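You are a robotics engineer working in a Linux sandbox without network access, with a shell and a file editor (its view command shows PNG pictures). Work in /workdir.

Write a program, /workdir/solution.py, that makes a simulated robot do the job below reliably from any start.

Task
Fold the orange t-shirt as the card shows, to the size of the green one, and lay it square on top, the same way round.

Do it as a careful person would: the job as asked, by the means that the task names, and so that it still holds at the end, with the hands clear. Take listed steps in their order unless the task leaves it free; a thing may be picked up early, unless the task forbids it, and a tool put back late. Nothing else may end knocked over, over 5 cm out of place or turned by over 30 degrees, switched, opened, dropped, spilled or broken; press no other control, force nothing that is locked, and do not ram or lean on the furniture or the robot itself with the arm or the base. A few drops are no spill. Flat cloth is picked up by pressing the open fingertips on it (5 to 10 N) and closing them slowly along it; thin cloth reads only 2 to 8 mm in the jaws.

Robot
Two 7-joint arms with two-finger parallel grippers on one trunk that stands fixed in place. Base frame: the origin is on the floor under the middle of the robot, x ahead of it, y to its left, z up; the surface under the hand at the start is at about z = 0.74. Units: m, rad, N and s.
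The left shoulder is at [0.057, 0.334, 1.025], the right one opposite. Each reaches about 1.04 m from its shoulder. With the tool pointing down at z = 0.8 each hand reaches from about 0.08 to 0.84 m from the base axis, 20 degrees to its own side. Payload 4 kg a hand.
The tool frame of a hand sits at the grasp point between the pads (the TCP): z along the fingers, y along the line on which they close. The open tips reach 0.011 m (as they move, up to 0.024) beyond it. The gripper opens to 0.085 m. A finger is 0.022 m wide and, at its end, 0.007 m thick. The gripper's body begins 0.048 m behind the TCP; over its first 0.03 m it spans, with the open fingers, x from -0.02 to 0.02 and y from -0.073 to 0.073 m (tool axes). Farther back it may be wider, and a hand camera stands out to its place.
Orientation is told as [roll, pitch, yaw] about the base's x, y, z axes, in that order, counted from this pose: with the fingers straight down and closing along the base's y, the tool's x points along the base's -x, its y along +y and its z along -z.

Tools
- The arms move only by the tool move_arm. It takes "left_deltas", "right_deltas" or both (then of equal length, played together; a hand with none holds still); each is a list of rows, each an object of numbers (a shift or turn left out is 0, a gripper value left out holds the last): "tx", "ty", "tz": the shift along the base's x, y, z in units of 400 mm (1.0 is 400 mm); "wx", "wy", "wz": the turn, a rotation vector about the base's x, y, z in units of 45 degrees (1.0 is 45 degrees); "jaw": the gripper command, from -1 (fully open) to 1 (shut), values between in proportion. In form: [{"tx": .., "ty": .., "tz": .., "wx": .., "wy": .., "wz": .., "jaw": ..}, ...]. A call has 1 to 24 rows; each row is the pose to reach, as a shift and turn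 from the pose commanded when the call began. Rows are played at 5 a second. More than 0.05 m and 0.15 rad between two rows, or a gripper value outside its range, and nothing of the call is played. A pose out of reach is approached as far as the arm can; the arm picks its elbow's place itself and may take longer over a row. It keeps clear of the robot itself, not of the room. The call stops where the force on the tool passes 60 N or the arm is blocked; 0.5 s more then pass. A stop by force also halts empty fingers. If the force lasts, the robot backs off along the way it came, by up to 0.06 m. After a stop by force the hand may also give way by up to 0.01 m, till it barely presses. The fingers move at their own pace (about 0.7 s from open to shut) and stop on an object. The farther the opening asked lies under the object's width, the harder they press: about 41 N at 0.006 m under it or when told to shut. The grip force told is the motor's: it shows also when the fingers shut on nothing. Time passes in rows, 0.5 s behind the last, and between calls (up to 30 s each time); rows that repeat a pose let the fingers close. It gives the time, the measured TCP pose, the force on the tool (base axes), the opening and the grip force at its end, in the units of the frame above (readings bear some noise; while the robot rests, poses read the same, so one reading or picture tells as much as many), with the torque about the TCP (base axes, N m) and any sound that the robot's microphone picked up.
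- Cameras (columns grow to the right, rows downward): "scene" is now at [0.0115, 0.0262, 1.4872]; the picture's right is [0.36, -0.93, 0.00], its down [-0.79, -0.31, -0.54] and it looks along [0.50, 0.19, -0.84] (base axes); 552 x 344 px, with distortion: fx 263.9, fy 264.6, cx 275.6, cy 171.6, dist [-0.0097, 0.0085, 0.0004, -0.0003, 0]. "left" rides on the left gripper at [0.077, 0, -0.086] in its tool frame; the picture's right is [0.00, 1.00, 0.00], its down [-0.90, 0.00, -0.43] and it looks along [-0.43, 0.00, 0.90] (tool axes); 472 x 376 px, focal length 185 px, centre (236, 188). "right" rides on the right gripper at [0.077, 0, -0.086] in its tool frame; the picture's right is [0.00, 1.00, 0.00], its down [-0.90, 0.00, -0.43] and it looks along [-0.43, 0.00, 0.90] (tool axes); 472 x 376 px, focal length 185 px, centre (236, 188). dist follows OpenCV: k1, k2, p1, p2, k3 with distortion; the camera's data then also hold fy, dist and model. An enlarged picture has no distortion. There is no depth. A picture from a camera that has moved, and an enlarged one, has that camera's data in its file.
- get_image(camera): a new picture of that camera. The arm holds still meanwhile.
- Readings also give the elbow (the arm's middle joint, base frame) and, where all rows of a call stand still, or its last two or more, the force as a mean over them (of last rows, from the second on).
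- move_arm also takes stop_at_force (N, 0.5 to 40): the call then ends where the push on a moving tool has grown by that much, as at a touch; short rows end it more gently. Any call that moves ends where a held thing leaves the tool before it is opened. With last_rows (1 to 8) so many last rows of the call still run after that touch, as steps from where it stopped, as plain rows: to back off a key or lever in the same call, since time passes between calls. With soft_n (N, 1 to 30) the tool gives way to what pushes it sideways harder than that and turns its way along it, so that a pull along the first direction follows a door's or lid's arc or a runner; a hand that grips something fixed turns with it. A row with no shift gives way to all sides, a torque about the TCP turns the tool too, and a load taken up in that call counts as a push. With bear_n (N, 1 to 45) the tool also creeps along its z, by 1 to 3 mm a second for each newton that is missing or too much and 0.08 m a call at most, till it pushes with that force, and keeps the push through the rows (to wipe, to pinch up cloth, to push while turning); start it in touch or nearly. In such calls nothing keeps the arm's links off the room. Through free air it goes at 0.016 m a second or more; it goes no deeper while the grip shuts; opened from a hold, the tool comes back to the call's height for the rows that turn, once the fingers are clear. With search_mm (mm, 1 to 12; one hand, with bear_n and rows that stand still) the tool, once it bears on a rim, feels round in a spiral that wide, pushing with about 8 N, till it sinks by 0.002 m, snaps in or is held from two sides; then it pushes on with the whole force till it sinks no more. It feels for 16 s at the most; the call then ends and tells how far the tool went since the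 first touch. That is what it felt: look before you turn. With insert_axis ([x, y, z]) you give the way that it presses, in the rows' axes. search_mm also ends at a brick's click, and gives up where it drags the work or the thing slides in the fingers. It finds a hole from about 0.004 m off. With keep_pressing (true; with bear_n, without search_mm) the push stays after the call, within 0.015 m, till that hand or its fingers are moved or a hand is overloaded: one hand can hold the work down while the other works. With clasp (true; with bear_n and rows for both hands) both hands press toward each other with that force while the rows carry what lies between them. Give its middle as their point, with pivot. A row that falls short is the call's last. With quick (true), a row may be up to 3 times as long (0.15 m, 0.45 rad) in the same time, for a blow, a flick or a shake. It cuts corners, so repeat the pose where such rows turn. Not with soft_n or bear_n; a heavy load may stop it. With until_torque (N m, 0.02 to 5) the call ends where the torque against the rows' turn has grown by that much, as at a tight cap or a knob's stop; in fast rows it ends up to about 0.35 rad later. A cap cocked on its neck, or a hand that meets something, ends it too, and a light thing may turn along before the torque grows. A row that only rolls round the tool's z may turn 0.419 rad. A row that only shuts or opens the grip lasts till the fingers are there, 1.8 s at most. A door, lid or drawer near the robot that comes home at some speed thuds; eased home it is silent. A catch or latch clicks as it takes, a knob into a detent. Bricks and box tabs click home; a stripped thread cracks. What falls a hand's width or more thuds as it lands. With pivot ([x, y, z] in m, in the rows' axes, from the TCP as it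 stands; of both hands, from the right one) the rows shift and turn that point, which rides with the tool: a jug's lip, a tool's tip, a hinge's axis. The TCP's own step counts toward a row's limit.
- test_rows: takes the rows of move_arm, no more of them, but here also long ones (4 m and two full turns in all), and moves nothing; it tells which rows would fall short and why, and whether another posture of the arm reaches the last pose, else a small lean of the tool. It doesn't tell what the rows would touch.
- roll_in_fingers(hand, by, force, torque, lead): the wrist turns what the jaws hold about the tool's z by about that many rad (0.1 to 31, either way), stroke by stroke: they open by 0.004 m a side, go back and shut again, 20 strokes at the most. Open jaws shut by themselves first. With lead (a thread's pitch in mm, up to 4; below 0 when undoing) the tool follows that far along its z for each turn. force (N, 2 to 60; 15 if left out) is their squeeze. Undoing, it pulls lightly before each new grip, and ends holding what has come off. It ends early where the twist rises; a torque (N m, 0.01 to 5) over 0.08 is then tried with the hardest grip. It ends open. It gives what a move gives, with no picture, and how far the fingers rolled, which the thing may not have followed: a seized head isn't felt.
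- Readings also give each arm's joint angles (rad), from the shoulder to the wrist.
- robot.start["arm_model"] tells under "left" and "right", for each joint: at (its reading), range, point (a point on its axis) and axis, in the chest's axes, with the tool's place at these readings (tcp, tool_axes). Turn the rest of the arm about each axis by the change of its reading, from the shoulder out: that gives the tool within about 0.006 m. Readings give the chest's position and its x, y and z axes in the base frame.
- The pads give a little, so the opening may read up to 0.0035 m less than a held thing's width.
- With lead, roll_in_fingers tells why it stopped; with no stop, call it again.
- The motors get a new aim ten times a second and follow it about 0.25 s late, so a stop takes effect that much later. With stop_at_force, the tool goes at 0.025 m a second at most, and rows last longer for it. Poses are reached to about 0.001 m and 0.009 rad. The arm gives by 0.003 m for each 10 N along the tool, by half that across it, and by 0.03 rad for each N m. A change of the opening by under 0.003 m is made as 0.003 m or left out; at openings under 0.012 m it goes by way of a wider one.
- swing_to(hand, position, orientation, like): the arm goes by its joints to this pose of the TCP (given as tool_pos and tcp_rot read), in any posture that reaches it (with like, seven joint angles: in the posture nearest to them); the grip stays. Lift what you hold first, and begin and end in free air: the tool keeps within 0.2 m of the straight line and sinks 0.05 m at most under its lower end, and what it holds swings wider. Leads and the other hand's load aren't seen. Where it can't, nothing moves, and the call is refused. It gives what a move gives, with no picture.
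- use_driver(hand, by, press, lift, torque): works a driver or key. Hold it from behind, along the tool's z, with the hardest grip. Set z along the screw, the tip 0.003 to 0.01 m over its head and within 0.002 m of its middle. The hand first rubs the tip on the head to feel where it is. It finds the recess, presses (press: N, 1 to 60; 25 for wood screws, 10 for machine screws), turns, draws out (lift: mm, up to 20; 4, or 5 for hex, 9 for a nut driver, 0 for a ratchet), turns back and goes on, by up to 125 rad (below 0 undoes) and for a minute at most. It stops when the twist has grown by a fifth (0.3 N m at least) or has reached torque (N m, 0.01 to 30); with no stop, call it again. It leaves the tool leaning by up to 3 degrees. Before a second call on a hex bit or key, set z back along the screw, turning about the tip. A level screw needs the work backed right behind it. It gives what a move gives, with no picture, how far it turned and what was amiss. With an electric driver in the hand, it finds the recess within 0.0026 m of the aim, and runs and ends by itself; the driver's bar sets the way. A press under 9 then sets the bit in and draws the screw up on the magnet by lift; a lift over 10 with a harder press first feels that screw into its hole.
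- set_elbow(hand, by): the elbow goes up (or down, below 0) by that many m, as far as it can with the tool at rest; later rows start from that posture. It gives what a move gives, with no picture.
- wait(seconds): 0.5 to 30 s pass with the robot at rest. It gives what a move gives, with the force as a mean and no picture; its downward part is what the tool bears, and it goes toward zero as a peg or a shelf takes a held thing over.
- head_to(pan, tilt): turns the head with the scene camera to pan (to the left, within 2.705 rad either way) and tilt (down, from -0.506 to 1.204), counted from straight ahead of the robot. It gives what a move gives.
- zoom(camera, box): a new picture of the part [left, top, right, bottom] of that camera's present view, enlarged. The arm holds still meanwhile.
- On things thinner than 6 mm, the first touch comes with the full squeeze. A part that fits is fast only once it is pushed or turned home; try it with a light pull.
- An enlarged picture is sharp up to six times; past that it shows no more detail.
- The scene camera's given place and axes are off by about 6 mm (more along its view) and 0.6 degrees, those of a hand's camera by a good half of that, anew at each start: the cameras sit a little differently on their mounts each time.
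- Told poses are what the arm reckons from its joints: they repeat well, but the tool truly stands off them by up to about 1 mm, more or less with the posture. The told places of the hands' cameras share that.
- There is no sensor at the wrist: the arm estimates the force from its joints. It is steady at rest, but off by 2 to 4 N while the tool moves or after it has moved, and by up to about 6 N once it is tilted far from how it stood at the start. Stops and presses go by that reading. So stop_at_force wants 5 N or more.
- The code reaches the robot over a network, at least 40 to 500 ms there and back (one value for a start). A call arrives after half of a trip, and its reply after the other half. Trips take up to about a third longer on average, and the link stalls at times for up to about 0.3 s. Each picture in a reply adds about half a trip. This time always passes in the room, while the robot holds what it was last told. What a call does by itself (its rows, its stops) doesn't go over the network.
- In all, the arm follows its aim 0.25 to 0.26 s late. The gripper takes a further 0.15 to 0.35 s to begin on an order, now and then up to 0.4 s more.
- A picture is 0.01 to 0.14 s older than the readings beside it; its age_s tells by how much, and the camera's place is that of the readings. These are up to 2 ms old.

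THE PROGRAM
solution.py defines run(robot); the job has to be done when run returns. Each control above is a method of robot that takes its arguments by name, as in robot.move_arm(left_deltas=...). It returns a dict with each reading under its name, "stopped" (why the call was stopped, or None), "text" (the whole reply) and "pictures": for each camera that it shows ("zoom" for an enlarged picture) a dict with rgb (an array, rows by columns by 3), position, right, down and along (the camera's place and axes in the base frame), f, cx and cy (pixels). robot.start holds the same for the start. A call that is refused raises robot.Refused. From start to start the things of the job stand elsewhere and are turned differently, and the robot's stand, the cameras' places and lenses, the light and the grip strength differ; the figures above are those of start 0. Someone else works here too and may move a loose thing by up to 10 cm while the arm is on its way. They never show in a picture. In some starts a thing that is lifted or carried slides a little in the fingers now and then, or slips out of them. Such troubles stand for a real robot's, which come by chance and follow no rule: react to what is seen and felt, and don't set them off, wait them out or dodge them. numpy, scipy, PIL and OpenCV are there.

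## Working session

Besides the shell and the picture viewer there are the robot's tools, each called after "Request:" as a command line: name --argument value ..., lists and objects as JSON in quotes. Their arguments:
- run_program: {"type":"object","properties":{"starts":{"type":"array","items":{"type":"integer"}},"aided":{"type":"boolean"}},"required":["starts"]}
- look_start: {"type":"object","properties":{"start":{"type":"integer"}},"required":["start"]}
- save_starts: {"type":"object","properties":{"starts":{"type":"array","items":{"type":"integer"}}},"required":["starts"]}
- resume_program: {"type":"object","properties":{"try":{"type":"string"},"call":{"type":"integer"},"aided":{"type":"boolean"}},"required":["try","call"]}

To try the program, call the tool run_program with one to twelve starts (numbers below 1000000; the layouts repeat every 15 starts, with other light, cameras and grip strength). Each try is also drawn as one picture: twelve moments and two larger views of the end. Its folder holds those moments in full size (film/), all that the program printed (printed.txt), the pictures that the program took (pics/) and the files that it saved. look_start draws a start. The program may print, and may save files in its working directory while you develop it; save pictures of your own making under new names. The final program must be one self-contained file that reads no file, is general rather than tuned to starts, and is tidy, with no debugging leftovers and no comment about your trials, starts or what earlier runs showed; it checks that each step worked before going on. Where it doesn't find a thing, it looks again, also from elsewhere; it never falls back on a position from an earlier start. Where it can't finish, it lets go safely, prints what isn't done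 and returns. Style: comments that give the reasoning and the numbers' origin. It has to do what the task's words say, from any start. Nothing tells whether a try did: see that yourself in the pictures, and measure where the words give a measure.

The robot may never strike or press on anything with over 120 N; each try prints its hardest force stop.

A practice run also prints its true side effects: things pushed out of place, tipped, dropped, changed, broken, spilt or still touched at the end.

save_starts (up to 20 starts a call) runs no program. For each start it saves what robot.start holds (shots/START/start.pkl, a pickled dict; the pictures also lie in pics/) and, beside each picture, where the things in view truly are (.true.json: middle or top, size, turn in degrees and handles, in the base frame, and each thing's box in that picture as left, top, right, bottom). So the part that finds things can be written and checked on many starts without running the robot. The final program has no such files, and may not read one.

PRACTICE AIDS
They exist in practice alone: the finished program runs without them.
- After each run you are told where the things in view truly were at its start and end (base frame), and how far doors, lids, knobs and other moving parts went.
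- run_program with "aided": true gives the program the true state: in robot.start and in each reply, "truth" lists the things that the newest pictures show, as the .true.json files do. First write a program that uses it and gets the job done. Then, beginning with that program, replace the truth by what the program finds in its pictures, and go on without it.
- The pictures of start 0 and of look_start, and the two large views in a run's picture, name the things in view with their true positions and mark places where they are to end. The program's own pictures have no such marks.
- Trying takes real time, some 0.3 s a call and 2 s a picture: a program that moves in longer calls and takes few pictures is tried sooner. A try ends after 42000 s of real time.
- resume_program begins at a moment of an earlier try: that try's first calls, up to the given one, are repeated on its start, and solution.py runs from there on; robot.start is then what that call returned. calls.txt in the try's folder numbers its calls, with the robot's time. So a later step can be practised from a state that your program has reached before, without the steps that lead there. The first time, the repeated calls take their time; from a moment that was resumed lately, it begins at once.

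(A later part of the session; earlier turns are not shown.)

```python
        ways = {hand: [] for hand in poses}
        for hand, pose in poses.items():
            u, v = spots[hand]
            radius = v - PINCH_OPENING + 0.002 - hinge
            farther, drop = (TAPER, 0.014) if hand == hem_hand else (0.0, 0.010)
            for t in eased(14):
                # An arc a fifth flatter than a half circle keeps the flap slack: it can't drag the shirt.
                tip = frame.at(u, sign * (hinge + radius * np.cos(np.pi * t) - farther * t),
                               pose.tip[2] + drop * t + 0.8 * radius * np.sin(np.pi * t))
                ways[hand].append(in_reach(hand, Pose(tip, pose.yaw, pose.lean + inward * SIDE_LEAN * t),
                                           unit(across), 0.252 + 0.03 * t, 0.72 - 0.03 * t))
        self.arms.move(ways)
        self.arms.release(poses, inward)

    # ---- step 3: hem up to the collar

    def fold_hem(self):
        def attempt():
            nonlocal near
            rim = self.look(STRIP, near)
            strip = measure_packet(rim, self.collar)
            near, self.collar = rim.middle, strip.frame.deg
            if strip.length < self.pile.length + 0.04:
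                return True
            if strip.length < self.length - 0.04 or abs(strip.width - self.pile.width) > 0.03:
                raise Trouble("the shirt doesn't lie as a straight strip")
            # Lengthwise, collar toward the robot: both hands then work side by side, and turning
            # it over leaves the collar pointing away, as on the pile. The hem is kept in reach
            # (0.735), the collar on the table, and the right hand clear of the pile.
            self.follow_pile()
            goal = Frame([np.clip(self.table_edge + 0.035 + self.length, 0.70, 0.735),
                          max(0.08, self.pile_in_scene.middle[1] + 0.31)], 180)
            turn = wrap(goal.deg - strip.frame.deg)
            off = strip.frame.origin - goal.origin
            if abs(turn) > 8 or not -0.03 < off[0] < 0.012 or abs(off[1]) > 0.04:
                near = self.turn_strip(strip.frame, goal)
            else:
                self.carry_hem(strip)
            return False

        near = self.rim.middle
        self.hem_side = np.sign(unit(self.collar)[1])
        self.retry(attempt)

    def turn_strip(self, frame, goal):
        hem_hand, collar_hand = ("right", "left") if self.hem_side > 0 else ("left", "right")
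        turn = wrap(goal.deg - frame.deg)
        # The hands turn with the cloth, so they start turned back, to end within the wrists' range.
        yaws = {hem_hand: 45 * HANDS[hem_hand] - turn, collar_hand: 180 * HANDS[collar_hand] - turn}
        yaws[hem_hand] = yaws[hem_hand] + 0 * turn
        near = self.slide(frame, goal, {hem_hand: (0.05, 0), collar_hand: (self.length - 0.045, 0)}, yaws)
        # One hand now stands behind the other: they go up and apart before they turn.
        self.arms.lift(0.10)
        self.arms.move({hand: [in_reach(hand, pose.moved(np.array([0, 0.16 * HANDS[hand], 0.04])))]
                        for hand, pose in self.arms.pose.items()})
        return near

    def carry_hem(self, strip):
        frame = strip.frame
        ahead = frame.deg - 180
        aside = {hand: -side * HEM_GRIP * self.pile.width / 2 for hand, side in HANDS.items()}
        poses = {}
        for hand, v in aside.items():
            tip = frame.at(PINCH_OPENING / 2 - OFF_EDGE + 0.001, v, TABLE + 0.004)
            pose = facing(hand, tip, ahead, apart=APART, opening=PINCH_OPENING)
            poses[hand] = in_reach(hand, pose, frame.v, farthest=0.718).raised_by_lean()
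        self.come_down(poses)
        self.arms.pinch(poses, frame.u * (PINCH_OPENING / 2 - 0.002))
        hinge = self.length - self.pile.length - HEM_BEND / 2
        radius = hinge - (PINCH_OPENING - OFF_EDGE - 0.001)
        ways = {hand: [] for hand in poses}
        for hand, pose in poses.items():
            for t in eased(22):
                tip = frame.at(hinge - radius * np.cos(np.pi * t), aside[hand],
                               pose.tip[2] + HEM_DROP * t + HEM_ARC * np.sin(np.pi * t))
                ways[hand].append(in_reach(hand, Pose(tip, pose.yaw, pose.lean + frame.u * HEM_LEAN * t),
                                           frame.u, 0.265, 0.72))
        self.carry(ways, poses, "the hem slipped out")
        self.arms.release(poses, frame.u)

    def carry(self, ways, poses, complaint):
        """Move with both hands holding; if one loses the cloth, the other takes it back as it came."""
        try:
            self.arms.move(ways)
            self.arms.check_grip(ways, complaint)
        except Trouble:
            here = self.arms.pose["left"].tip
            got = np.argmin([np.linalg.norm(pose.tip - here) for pose in ways["left"]])
            self.arms.move({hand: way[got::-1] + [poses[hand].moved(up(0.008), opening=None)]
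                            for hand, way in ways.items()})
            raise

    # ---- step 4: turn over, on the pile

    def turn_over(self):
        def attempt():
            packet = measure_packet(self.look(PACKET), self.collar)
            if abs(packet.length - self.pile.length) > 0.04 or abs(packet.width - self.pile.width) > 0.04:
                raise Trouble("the folded shirt hasn't the size of the pile")
            self.follow_pile()
            self.lay_on_pile(*self.hang(packet))
            return True

        self.retry(attempt)

    def pair(self, middle, deg, lean):
        """Both hands on the fold of a hanging shirt."""
        aside = unit(deg + 90) * FOLD_GRIP * self.pile.width / 2
        return {hand: in_reach(hand, facing(hand, middle + side * aside, deg, lean, APART), unit(deg), farthest=0.715)
                for hand, side in HANDS.items()}

    @staticmethod
    def ways_of(pairs):
        return {hand: [pair[hand] for pair in pairs] for hand in HANDS}

    def hang(self, packet):
        """Pinch the fold and lift it until the shirt hangs, its front now facing away."""
        frame = packet.frame
        ahead = wrap(frame.deg - 180)
        lean = np.radians(FOLD_LEAN)
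        middle = frame.at(FOLD_INSIDE + FOLD_OPENING / 2 * np.cos(lean), 0, TABLE + 0.001)
        poses = {hand: replace(pose, opening=FOLD_OPENING).raised_by_lean(FOLD_OPENING)
                 for hand, pose in self.pair(middle, ahead, FOLD_LEAN).items()}
        self.come_down(poses)
        self.arms.pinch(poses, frame.u * (FOLD_OPENING / 2 * np.cos(lean) - 0.004))
        start = np.mean([pose.tip for pose in self.arms.pose.values()], axis=0)
        height = self.pile_top - TABLE + self.pile.length + 0.035
        pairs = []
        for t in eased(18):
            middle = start + frame.u * 0.12 * (1 - np.cos(t * np.pi / 2)) + up(height * np.sin(t * np.pi / 2))
            pairs.append(self.pair(middle, ahead, FOLD_LEAN * (1 - t)))
        self.carry(self.ways_of(pairs), poses, "the fold slipped out")
        return middle, ahead

    def lay_on_pile(self, middle, deg):
        """Let the collar touch down at the pile's far edge, then draw the fold back over the pile."""
        lean = 0
        for _ in range(TRIES):
            pile = self.pile.frame
            above = pile.at(self.pile.length + LAY_BEYOND, 0, self.pile_top + self.pile.length + 0.033)
            rows = int(np.linalg.norm(above - middle) / 0.024) + 2
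            self.arms.move(self.ways_of([self.pair(middle + (above - middle) * t, deg + (pile.deg - deg) * t,
                                                   lean + (-25 - lean) * t) for t in eased(rows)]))
            self.arms.check_grip(HANDS, "the fold slipped out")
            middle, deg, lean = above, pile.deg, -25
            if not self.follow_pile():
                break
        start = above - up(0.04)
        end = pile.at(LAY_INSIDE, 0, self.pile_top + LAY_HEIGHT)
        run, fall = (start - end) @ pile.u, start[2] - end[2]
        pairs = [self.pair(above + (start - above) * t, deg, lean) for t in eased(4)]
        for t in eased(18):
            bow = LAY_BOW * t * (1 - t)
            pairs.append(self.pair(end + pile.u * run * (1 - t - bow) + up(fall * (1 - t + bow)), deg,
                                   lean * (1 - t) + LAY_LEAN * t))
        self.arms.move(self.ways_of(pairs))
        self.arms.release(HANDS, -pile.u, LAY_WIPE, LAY_RISE)

    def check_pile(self):
        pile = self.pile
        middle = pile.frame.at(pile.length / 2, 0)
        self.arms.lift(0.09)
        self.arms.move({"left": [self.parked("left", 0.0)]})
        rim = self.view_from_above(middle).outline("orange", middle, 0.22, self.pile_top + 0.014)
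        if rim is None:
            raise Trouble("the shirt isn't on the pile")
        shirt = measure_packet(rim, pile.frame.deg)
        corners = [(along, side) for along in (0, 1) for side in (-0.5, 0.5)]
        off = max(np.abs(np.array(pile.frame.uv(shirt.frame.at(along * shirt.length, side * shirt.width)))
                         - [along * pile.length, side * pile.width]).max() for along, side in corners)
        size = max(abs(shirt.length - pile.length), abs(shirt.width - pile.width))
        report = (f"size within {size * 1000:.0f} mm and edges within {off * 1000:.0f} mm of the pile's, "
                  f"{shirt.stick_out * 1000:.0f} mm sticks out")
        if max(size, off) > EDGE_LIMIT or shirt.stick_out > STICK_OUT_LIMIT:
            raise Trouble(report)
        print(f"folded and on the pile: {report}")


STILL = 0.0


def run(robot):
    job = Job(robot)
    steps = job.steps()
    for done, (name, step) in enumerate(steps):
        try:
            step()
        except (Trouble, robot.Refused) as trouble:
            print(f"not done: {', '.join(name for name, _ in steps[done:])} ({trouble})")
            try:
                job.let_go()
                job.arms.lift(0.08)
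            except (Trouble, robot.Refused) as trouble:
                print(f"the hands couldn't be lifted clear ({trouble})")
            return
```

```text
New file created successfully at /workdir/dev/main.py
```

```bash
cd /workdir; ls; ls dev runs | head -100; wc -l dev/*.py
```

```text
dev
pics
runs
shots
solution.py
start0
dev:
cmp.py
col.py
e1.py
e2.py
e3.py
fake.py
fin.py
fix.pkl
kin.py
lib0.py
lib1.py
main.py
meas.py
mk.py
sh.py
steps1.py
steps2.py
t2.py
tcal.py
tpile.py
tst.py
vis.py
viz.py

runs:
002_start0
003_start0
005_start0
005_start15
005_start30
005_start45
006_start0
006_start15
006_start2
006_start3
006_start30
006_start45
006_start5
006_start6
006_start60
006_start75
006_start8
006_start90
007_start0
007_start1
007_start11
007_start14
007_start2
007_start3
007_start4
007_start5
007_start6
007_start7
007_start8
007_start9
008_start0
008_start1
008_start10
008_start12
008_start13
008_start2
008_start3
008_start4
008_start5
008_start6
008_start7
008_start8
    12 dev/cmp.py
    38 dev/col.py
    21 dev/e1.py
    28 dev/e2.py
    17 dev/e3.py
    35 dev/fake.py
    11 dev/fin.py
    38 dev/kin.py
    94 dev/lib0.py
   116 dev/lib1.py
   967 dev/main.py
    17 dev/meas.py
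     9 dev/mk.py
     9 dev/sh.py
   146 dev/steps1.py
   153 dev/steps2.py
    11 dev/t2.py
    31 dev/tcal.py
    11 dev/tpile.py
    27 dev/tst.py
   126 dev/vis.py
    35 dev/viz.py
  1952 total
```

```bash
cd /workdir; sed -n 1,420p dev/main.py
```

```text
"""Fold the orange t-shirt as the card shows and lay it square on the green one.

The card's steps: 1 face down (as the shirt lies), 2 sides and sleeves in, 3 hem up to the
collar, 4 turn over, on the pile. Every fold is made with both hands, so that its line comes out
straight. Between folds the shirt is slid over the table to where both hands reach the next edge.
Each step starts from a new picture and is checked by the grip and by the next picture.

Lengths are in m and angles in degrees, in the base frame, unless a name says otherwise.
"""
import re
from dataclasses import dataclass, replace

import cv2
import numpy as np
from scipy.optimize import least_squares
from scipy.spatial import cKDTree
from scipy.spatial.transform import Rotation

# ---- The robot, from its description.
HANDS = {"left": 1, "right": -1}    # each hand's side, as the sign of y
TABLE = 0.74
FULL_OPENING = 0.085
TIP = 0.024                         # closed fingertips beyond the TCP
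WRIST = 0.3335                      # wrist centre behind the fingertips (arm model)
SHOULDER = np.array([0.06, 0.333, 1.025])
NEAREST, FARTHEST = 0.262, 0.705    # shoulder to wrist, 1.5 cm inside what the elbow allows
FINGERS_DOWN = Rotation.from_matrix(np.diag([-1.0, 1.0, -1.0]))
ELBOW_UP = [-0.2, 0.6, -0.7, 1.6, 0.4, 1.2]     # joints 1 to 6, all far from their ends
HEAD_TILT = 1.05                    # rad; puts the middle of the table mid-picture

# ---- The card's limits.
EDGE_LIMIT = 0.017
STICK_OUT_LIMIT = 0.010

# ---- Pinching. The jaws close across an edge, the outer finger just off it.
PINCH_FORCE = 7                     # the middle of the 5 to 10 N that flat cloth wants
PINCH_OPENING = 0.03
OFF_EDGE = 0.004
IN_SLEEVE = 0.008
DRAG_FORCE = 5
HELD = 0.001                        # cloth reads 2 mm or more in the jaws, nothing reads 0
APART = 20                          # lean that keeps the two hand cameras off each other
TRIES = 4

# ---- Folding.
SIDE_BEND = 0.013
TAPER = 0.022
SIDE_LEAN = 30
HEM_GRIP = 0.72                     # share of the half width
HEM_BEND = 0.036
HEM_ARC = 0.15
HEM_DROP = 0.02
HEM_LEAN = 15
FOLD_OPENING = 0.04
FOLD_INSIDE = 0.005
FOLD_LEAN = 10
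FOLD_GRIP = 0.755
LAY_BEYOND = 0.04
LAY_INSIDE = 0.034
LAY_HEIGHT = 0.027
LAY_LEAN = 0
LAY_BOW = 0.3
LAY_WIPE = 0.02
LAY_RISE = 0.012


class Trouble(Exception):
    """A step went wrong; it may be tried again."""


# ------------------------------------------------------------------ geometry

def up(z):
    return np.array([0.0, 0.0, z])


def unit(deg):
    return np.array([np.cos(np.radians(deg)), np.sin(np.radians(deg)), 0.0])


def heading(vector):
    return np.degrees(np.arctan2(vector[1], vector[0]))


def wrap(deg, period=360):
    return (deg + period / 2) % period - period / 2


def eased(rows):
    """Progress from 0 (left out) to 1 that starts and ends at half pace, so cloth doesn't swing."""
    t = np.arange(1, rows + 1) / rows
    return (t + t * t * (3 - 2 * t)) / 2


class Frame:
    """Level axes on a garment: u runs toward the collar, v to the left of that."""

    def __init__(self, origin, deg):
        self.origin = np.array([origin[0], origin[1], 0.0])
        self.deg = deg
        self.u, self.v = unit(deg), unit(deg + 90)

    def at(self, u, v, z=0.0):
        return self.origin + u * self.u + v * self.v + up(z)

    def uv(self, points):
        return (points - self.origin) @ self.u, (points - self.origin) @ self.v


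# -------------------------------------------------------------------- seeing

# Weights on R, G, B and the least score, as a share of R + G + B. Orange cloth scores about 0.29
# and the wooden board 0.15; green cloth scores 0.10, and grey, blue, wood and orange 0 or less.
COLOURS = {"orange": (np.array([1.0, 0.0, -1.0]), 0.2), "green": (np.array([-0.5, 1.0, -0.5]), 0.06)}

# How far each camera may sit off its told place, per axis: turn (rad), then shift. These are the
# stated 0.6 degrees and 6 mm for the scene camera and a good half of that for the others.
MOUNT_ERROR = {"scene": [0.006] * 3 + [0.0035, 0.0035, 0.006],
               "left": [0.0035] * 3 + [0.002, 0.002, 0.0035],
               "right": [0.0035] * 3 + [0.002, 0.002, 0.0035]}

# Heights at which outlines are taken: half the thickness of what lies there.
FLAT, STRIP, PACKET = TABLE + 0.003, TABLE + 0.007, TABLE + 0.012


class Outline:
    """The rim of a patch of cloth, as points about 1 mm apart."""

    def __init__(self, points, clear, whole):
        self.points = points
        self.clear = clear      # points that don't border on a finger or on the picture's edge
        self.whole = whole      # none of it is cut off by the picture's edge
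        along = np.roll(points, -6, 0) - np.roll(points, 6, 0)
        self.along = along / (np.linalg.norm(along, axis=1, keepdims=True) + 1e-9)
        moments = cv2.moments(points[:, :2].astype(np.float32))
        self.middle = np.array([moments["m10"], moments["m01"], 0.0]) / moments["m00"] + up(points[0, 2])

    def share_on(self, other, within):
        """The share of this outline's clear points that lie on the other outline."""
        gaps = cKDTree(other.points[:, :2]).query(self.points[self.clear, :2])[0]
        return np.mean(gaps < within) if len(gaps) else 0.0


class View:
    """A picture with its camera's pose, corrected for the way the camera sits on its mount.

    Lens distortion is left out: only the wide scene picture has any (under a pixel or two), and
    measures are taken from enlarged and hand pictures.
    """

    def __init__(self, picture, mount):
        self.picture = picture
        told = np.array([picture["right"], picture["down"], picture["along"]])
        self.axes = Rotation.from_rotvec(mount[:3]).as_matrix() @ told
        self.place = picture["position"] + mount[3:] @ told

    def rays(self, points):
        return (points - self.place) @ self.axes.T

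    def hit(self, rays, z):
        ways = rays @ self.axes
        return self.place + ways * (z - self.place[2]) / ways[..., 2:]

    def pixels(self, points):
        rays = self.rays(points)
        scale = self.picture["f"] / np.maximum(rays[..., 2:], 1e-3)
        return rays[..., :2] * scale + [self.picture["cx"], self.picture["cy"]]

    def from_above(self, middle, half, z, step=0.001):
        """The picture redrawn on a square of the level z (0 outside it), and each pixel's place."""
        offsets = np.arange(-half, half, step)
        x, y = np.meshgrid(middle[0] + offsets, middle[1] + offsets)
        grid = np.stack([x, y, np.full_like(x, z)], -1)
        where = (self.pixels(grid) - 0.5).astype(np.float32)
        return cv2.remap(self.picture["rgb"].astype(np.float32) + 1, where, None, cv2.INTER_LINEAR), grid

    def outline(self, colour, middle, half, z):
        """The largest patch of that colour round the middle, or None."""
        rgb, grid = self.from_above(middle, half, z)
        outside = cv2.erode(rgb[..., 0], np.ones((9, 9)), borderValue=0) == 0
        rgb = cv2.GaussianBlur(rgb, (0, 0), 1) + 1
        light = rgb.mean(-1)
        grey = (np.ptp(rgb, axis=-1) < 0.3 * light) & (light > 45)
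        if grey.any():      # the table is grey, so its colour is the camera's cast
            rgb /= np.median(rgb[grey] / light[grey, None], axis=0)
        weights, least = COLOURS[colour]
        score = rgb @ weights / (rgb.sum(-1) + 60)      # the 60 quiets the grain of dark pixels
        if np.sum(score > least) < 3000:
            return None
        # Three quarters of the cloth's own score shuts out the board at any exposure. The true
        # edge is where blur has halved the score, so the patch then grows out to that.
        full = np.median(score[score > least])
        core = cv2.morphologyEx((score > 0.75 * full).astype(np.uint8), cv2.MORPH_OPEN, np.ones((5, 5)))
        mask = cv2.dilate(core, np.ones((7, 7))) & (score > 0.45 * full)
        rims = cv2.findContours(mask, cv2.RETR_EXTERNAL, cv2.CHAIN_APPROX_NONE)[0]
        rim = max(rims, key=cv2.contourArea, default=None)
        if rim is None or cv2.contourArea(rim) < 3000:      # 30 cm2, more than a drawing on the card
            return None
        col, row = rim[:, 0].T
        dark = cv2.erode(light, np.ones((11, 11))) < 0.3 * np.median(light[mask > 0])
        return Outline(grid[row, col], ~(dark | outside)[row, col], not outside[row, col].any())


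def calibrate(shots, middle):
    """Find how the cameras sit on their mounts, from their pictures of the flat shirt.

    shots holds (camera, picture), the scene camera's first. Each hand camera comes twice, turned
    half round in between: its error then shows with both signs, which makes the fit absolute.
    Gives the corrections and the least share of any one outline that they bring into line.
    """
    cameras = list(MOUNT_ERROR)
    spread = np.array(list(MOUNT_ERROR.values()))
    seen, normals = [], []
    for camera, picture in shots:
        view = View(picture, np.zeros(6))
        rim = view.outline("orange", middle, 0.36, FLAT)
        if rim is None or rim.clear.sum() < 300:
            return None, 0.0
        every = 1 if camera == "scene" else 8
        seen.append((cameras.index(camera), picture, view.rays(rim.points[rim.clear][::every])))
        normals.append(np.cross(rim.along[rim.clear][::every], up(1)))
    owner = np.concatenate([np.full(len(n), i) for i, n in enumerate(normals[1:])])
    scene_normals, hand_normals = normals[0], np.concatenate(normals[1:])

    def placed(errors):
        mounts = errors.reshape(3, 6) * spread
        points = [View(picture, mounts[i]).hit(rays, FLAT) for i, picture, rays in seen]
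        return points[0], np.concatenate(points[1:])

    def misfit(errors, nearest, used):
        scene, hands = placed(errors)
        across = np.sum((hands - scene[nearest]) * hand_normals, axis=1)
        return np.r_[across[used] / 0.003, errors]      # 0.003: about the blur of an edge

    errors = np.zeros(18)
    for gate in (0.04, 0.03, 0.015, 0.008, 0.005, 0.004):   # from the worst error down to the blur
        scene, hands = placed(errors)
        # With the normals in the search, a point is matched to an edge that faces its way.
        nearest = cKDTree(np.c_[scene, 0.02 * scene_normals]).query(np.c_[hands, 0.02 * hand_normals])[1]
        used = np.linalg.norm(scene[nearest] - hands, axis=1) < gate
        errors = least_squares(misfit, errors, args=(nearest, used)).x
    agreement = min(used[owner == i].mean() for i in np.unique(owner))
    return dict(zip(cameras, errors.reshape(3, 6) * spread)), agreement


def top_height(first, second, middle):
    """The level at which two views of a pile's top, with its print, fall together."""
    def likeness(z):
        tops = [view.from_above(middle, 0.07, z, 0.002)[0][..., 2] for view in (first, second)]
        return np.corrcoef([cv2.GaussianBlur(top, (0, 0), 1.5).ravel() for top in tops])[0, 1]

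    return max(np.arange(TABLE, TABLE + 0.12, 0.001), key=likeness)


def table_edge(view, y):
    """The x of the table's near edge: the biggest step from the dark floor up to its top."""
    rgb, grid = view.from_above([0.27, y], 0.15, TABLE)
    light = np.median(np.log(rgb[100:200].mean(-1) + 10), axis=0)
    return grid[0, 5 + np.argmax(light[10:] - light[:-10]), 0]


def edge(values, where, sign):
    """Where the outermost edge of those outline points lies, on the side of sign."""
    if not where.any():
        raise Trouble("the cloth hasn't the shape of a shirt")
    outward = sign * values[where]
    return sign * np.median(outward[outward > outward.max() - 0.012])


def square_to(rim, about):
    """The heading, within 45 degrees of about, that most of the outline runs along or across."""
    angles = np.degrees(np.arctan2(rim.along[:, 1], rim.along[:, 0]))
    rough = max(about + np.arange(-45, 45), key=lambda deg: np.sum(np.abs(wrap(angles - deg, 90)) < 4))

    def sharpness(deg):
        bins = np.arange(-0.4, 0.4, 0.0005)
        counts = np.float32([np.histogram(c, bins)[0] for c in Frame(rim.middle, deg).uv(rim.points)])
        return np.sum(cv2.GaussianBlur(counts, (19, 1), 3) ** 2)

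    return max(rough + np.arange(-5, 5, 0.1), key=sharpness)


def collar_heading(rim):
    """Which way an open shirt's collar lies: opposite the one extreme that is a long straight edge."""
    def hem_length(deg):
        u = Frame(rim.middle, deg).uv(rim.points)[0]
        return np.sum(u < u.min() + 0.008)

    return max(square_to(rim, 0) + np.arange(0, 360, 90), key=hem_length)


def shirt_frame(rim, about, half_width=None):
    """The frame of an open or half open shirt, from the middle of its hem, and its length."""
    rough = Frame(rim.middle, square_to(rim, about))
    u, v = rough.uv(rim.points)
    hem = edge(u, np.abs(v) < 0.07, -1)
    # The two points of the collar are the ends of the shirt, some 0.1 m apart; folds leave them be.
    first = np.argmax(u)
    second = np.argmax(np.where(np.abs(v - v[first]) > 0.07, u, -1))
    neck = np.mean([v[(u > u[i] - 0.003) & (np.abs(v - v[i]) < 0.015)].mean() for i in (first, second)])
    length = (u[first] + u[second]) / 2 - hem
    # At the hem, a side that is still open tells the middle better than the heading does.
    sides = {sign: edge(v, np.abs(u - hem - 0.04) < 0.02, sign) for sign in (1, -1)}
    half_width = half_width or (sides[1] - sides[-1]) / 2
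    middles = [side - sign * half_width for sign, side in sides.items()]
    middle = np.mean([m for m in middles if abs(m - neck) < 0.012] or [neck])
    origin = rough.at(hem, middle)
    return Frame(origin, heading(rough.at(hem + length, neck) - origin)), length


@dataclass
class Packet:
    """A folded garment. Its frame starts at the middle of the end opposite the collar."""
    frame: Frame
    length: float
    width: float
    stick_out: float


def measure_packet(rim, about):
    rough = Frame(rim.middle, square_to(rim, about))
    u, v = rough.uv(rim.points)
    start = edge(u, np.abs(v) < 0.06, -1)
    length = u.max() - start
    # Stations keep off the rounded corners and the sloping shoulders.
    stations = start + np.linspace(0.025, length - 0.045, 9)
    left, right = np.array([[edge(v, np.abs(u - at) < 0.01, sign) for at in stations] for sign in (1, -1)])
    slope, offset = np.polyfit(stations - start, (left + right) / 2, 1)
    frame = Frame(rough.at(start, offset), rough.deg + np.degrees(slope))
    width = np.median(left - right)
    u, v = frame.uv(rim.points)
    return Packet(frame, length, width, max(np.abs(v).max() - width / 2, -u.min()))


def folded_collar_heading(rim):
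    """Which way a folded shirt's collar lies: the neck makes that the one side that isn't straight."""
    def unevenness(deg):
        u, v = Frame(rim.middle, deg).uv(rim.points)
        return np.ptp(u[(np.abs(v) < 0.6 * v.max()) & (u > 0)])

    return wrap(max(square_to(rim, 0) + np.arange(0, 360, 90), key=unevenness))


class Eyes:
    def __init__(self, robot):
        self.robot = robot
        self.mounts = {camera: np.zeros(6) for camera in MOUNT_ERROR}
        self.pan = None
        self.wide = None

    def view(self, camera):
        return View(self.robot.get_image(camera=camera)["pictures"][camera], self.mounts[camera])

    def look_round(self, pan):
        if pan != self.pan:
            self.robot.head_to(pan=pan, tilt=HEAD_TILT)
            self.pan = pan
        self.wide = self.view("scene")

    def zoom(self, middle, width):
        """An enlarged scene picture of that width round the middle."""
        size = np.array(self.wide.picture["rgb"].shape[1::-1])
        share = min(1.0, self.wide.picture["f"] * width / self.wide.rays(middle)[2] / size[0])
        half = size * share / 2
        centre = np.clip(self.wide.pixels(middle), half, size - half)
        box = [int(c) for c in (*(centre - half), *(centre + half))]
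        return View(self.robot.zoom(camera="scene", box=box)["pictures"]["zoom"], self.mounts["scene"])

    def search(self, colour, z):
        """Yield rough places of that shirt: seen straight ahead, then with the head turned."""
        for pan in (0.0, 0.5, -0.5):
            self.look_round(pan)
            rim = self.wide.outline(colour, [0.55, 0.0], 0.7, z)
            if rim is not None:
                yield rim.middle

    def find(self, colour, z, width, near=None):
        """The whole outline of that shirt and the view of it; where it isn't near, it is sought."""
        for places in ([] if near is None else [near], self.search(colour, z)):
            for place in places:
                place = np.array([place[0], place[1], z])
                view = self.zoom(place, width)
                rim = view.outline(colour, place, 0.4 * width, z)
                if rim is not None and rim.whole:
                    return rim, view
        raise Trouble(f"the {colour} shirt isn't to be seen whole")


# -------------------------------------------------------------------- moving

@dataclass
class Pose:
    """A hand, by its closed fingertips, yaw, the way its top leans (degrees) and its opening.

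    Yaw isn't wrapped, as it stands for the wrist's turn. At +90 on the left and -90 on the right
    the wrists are mid-range and the jaws close along x. An opening of None keeps the grip.
    """
    tip: np.ndarray
    yaw: float
    lean: np.ndarray
    opening: float = None

    def tilts(self):
        return self.lean @ unit(self.yaw), self.lean @ unit(self.yaw + 90)

    def rotation(self):
        forward, sideways = self.tilts()
        return Rotation.from_euler("ZXY", [self.yaw, -sideways, forward], degrees=True) * FINGERS_DOWN

    def tcp(self):
        return self.tip - self.rotation().apply(up(TIP))

    def moved(self, shift, **changes):
        return replace(self, tip=self.tip + shift, **changes)

    def toward(self, other, t):
        return Pose(self.tip + (other.tip - self.tip) * t, self.yaw + (other.yaw - self.yaw) * t,
                    self.lean + (other.lean - self.lean) * t, other.opening)

    def raised_by_lean(self, opening=0.0):
```

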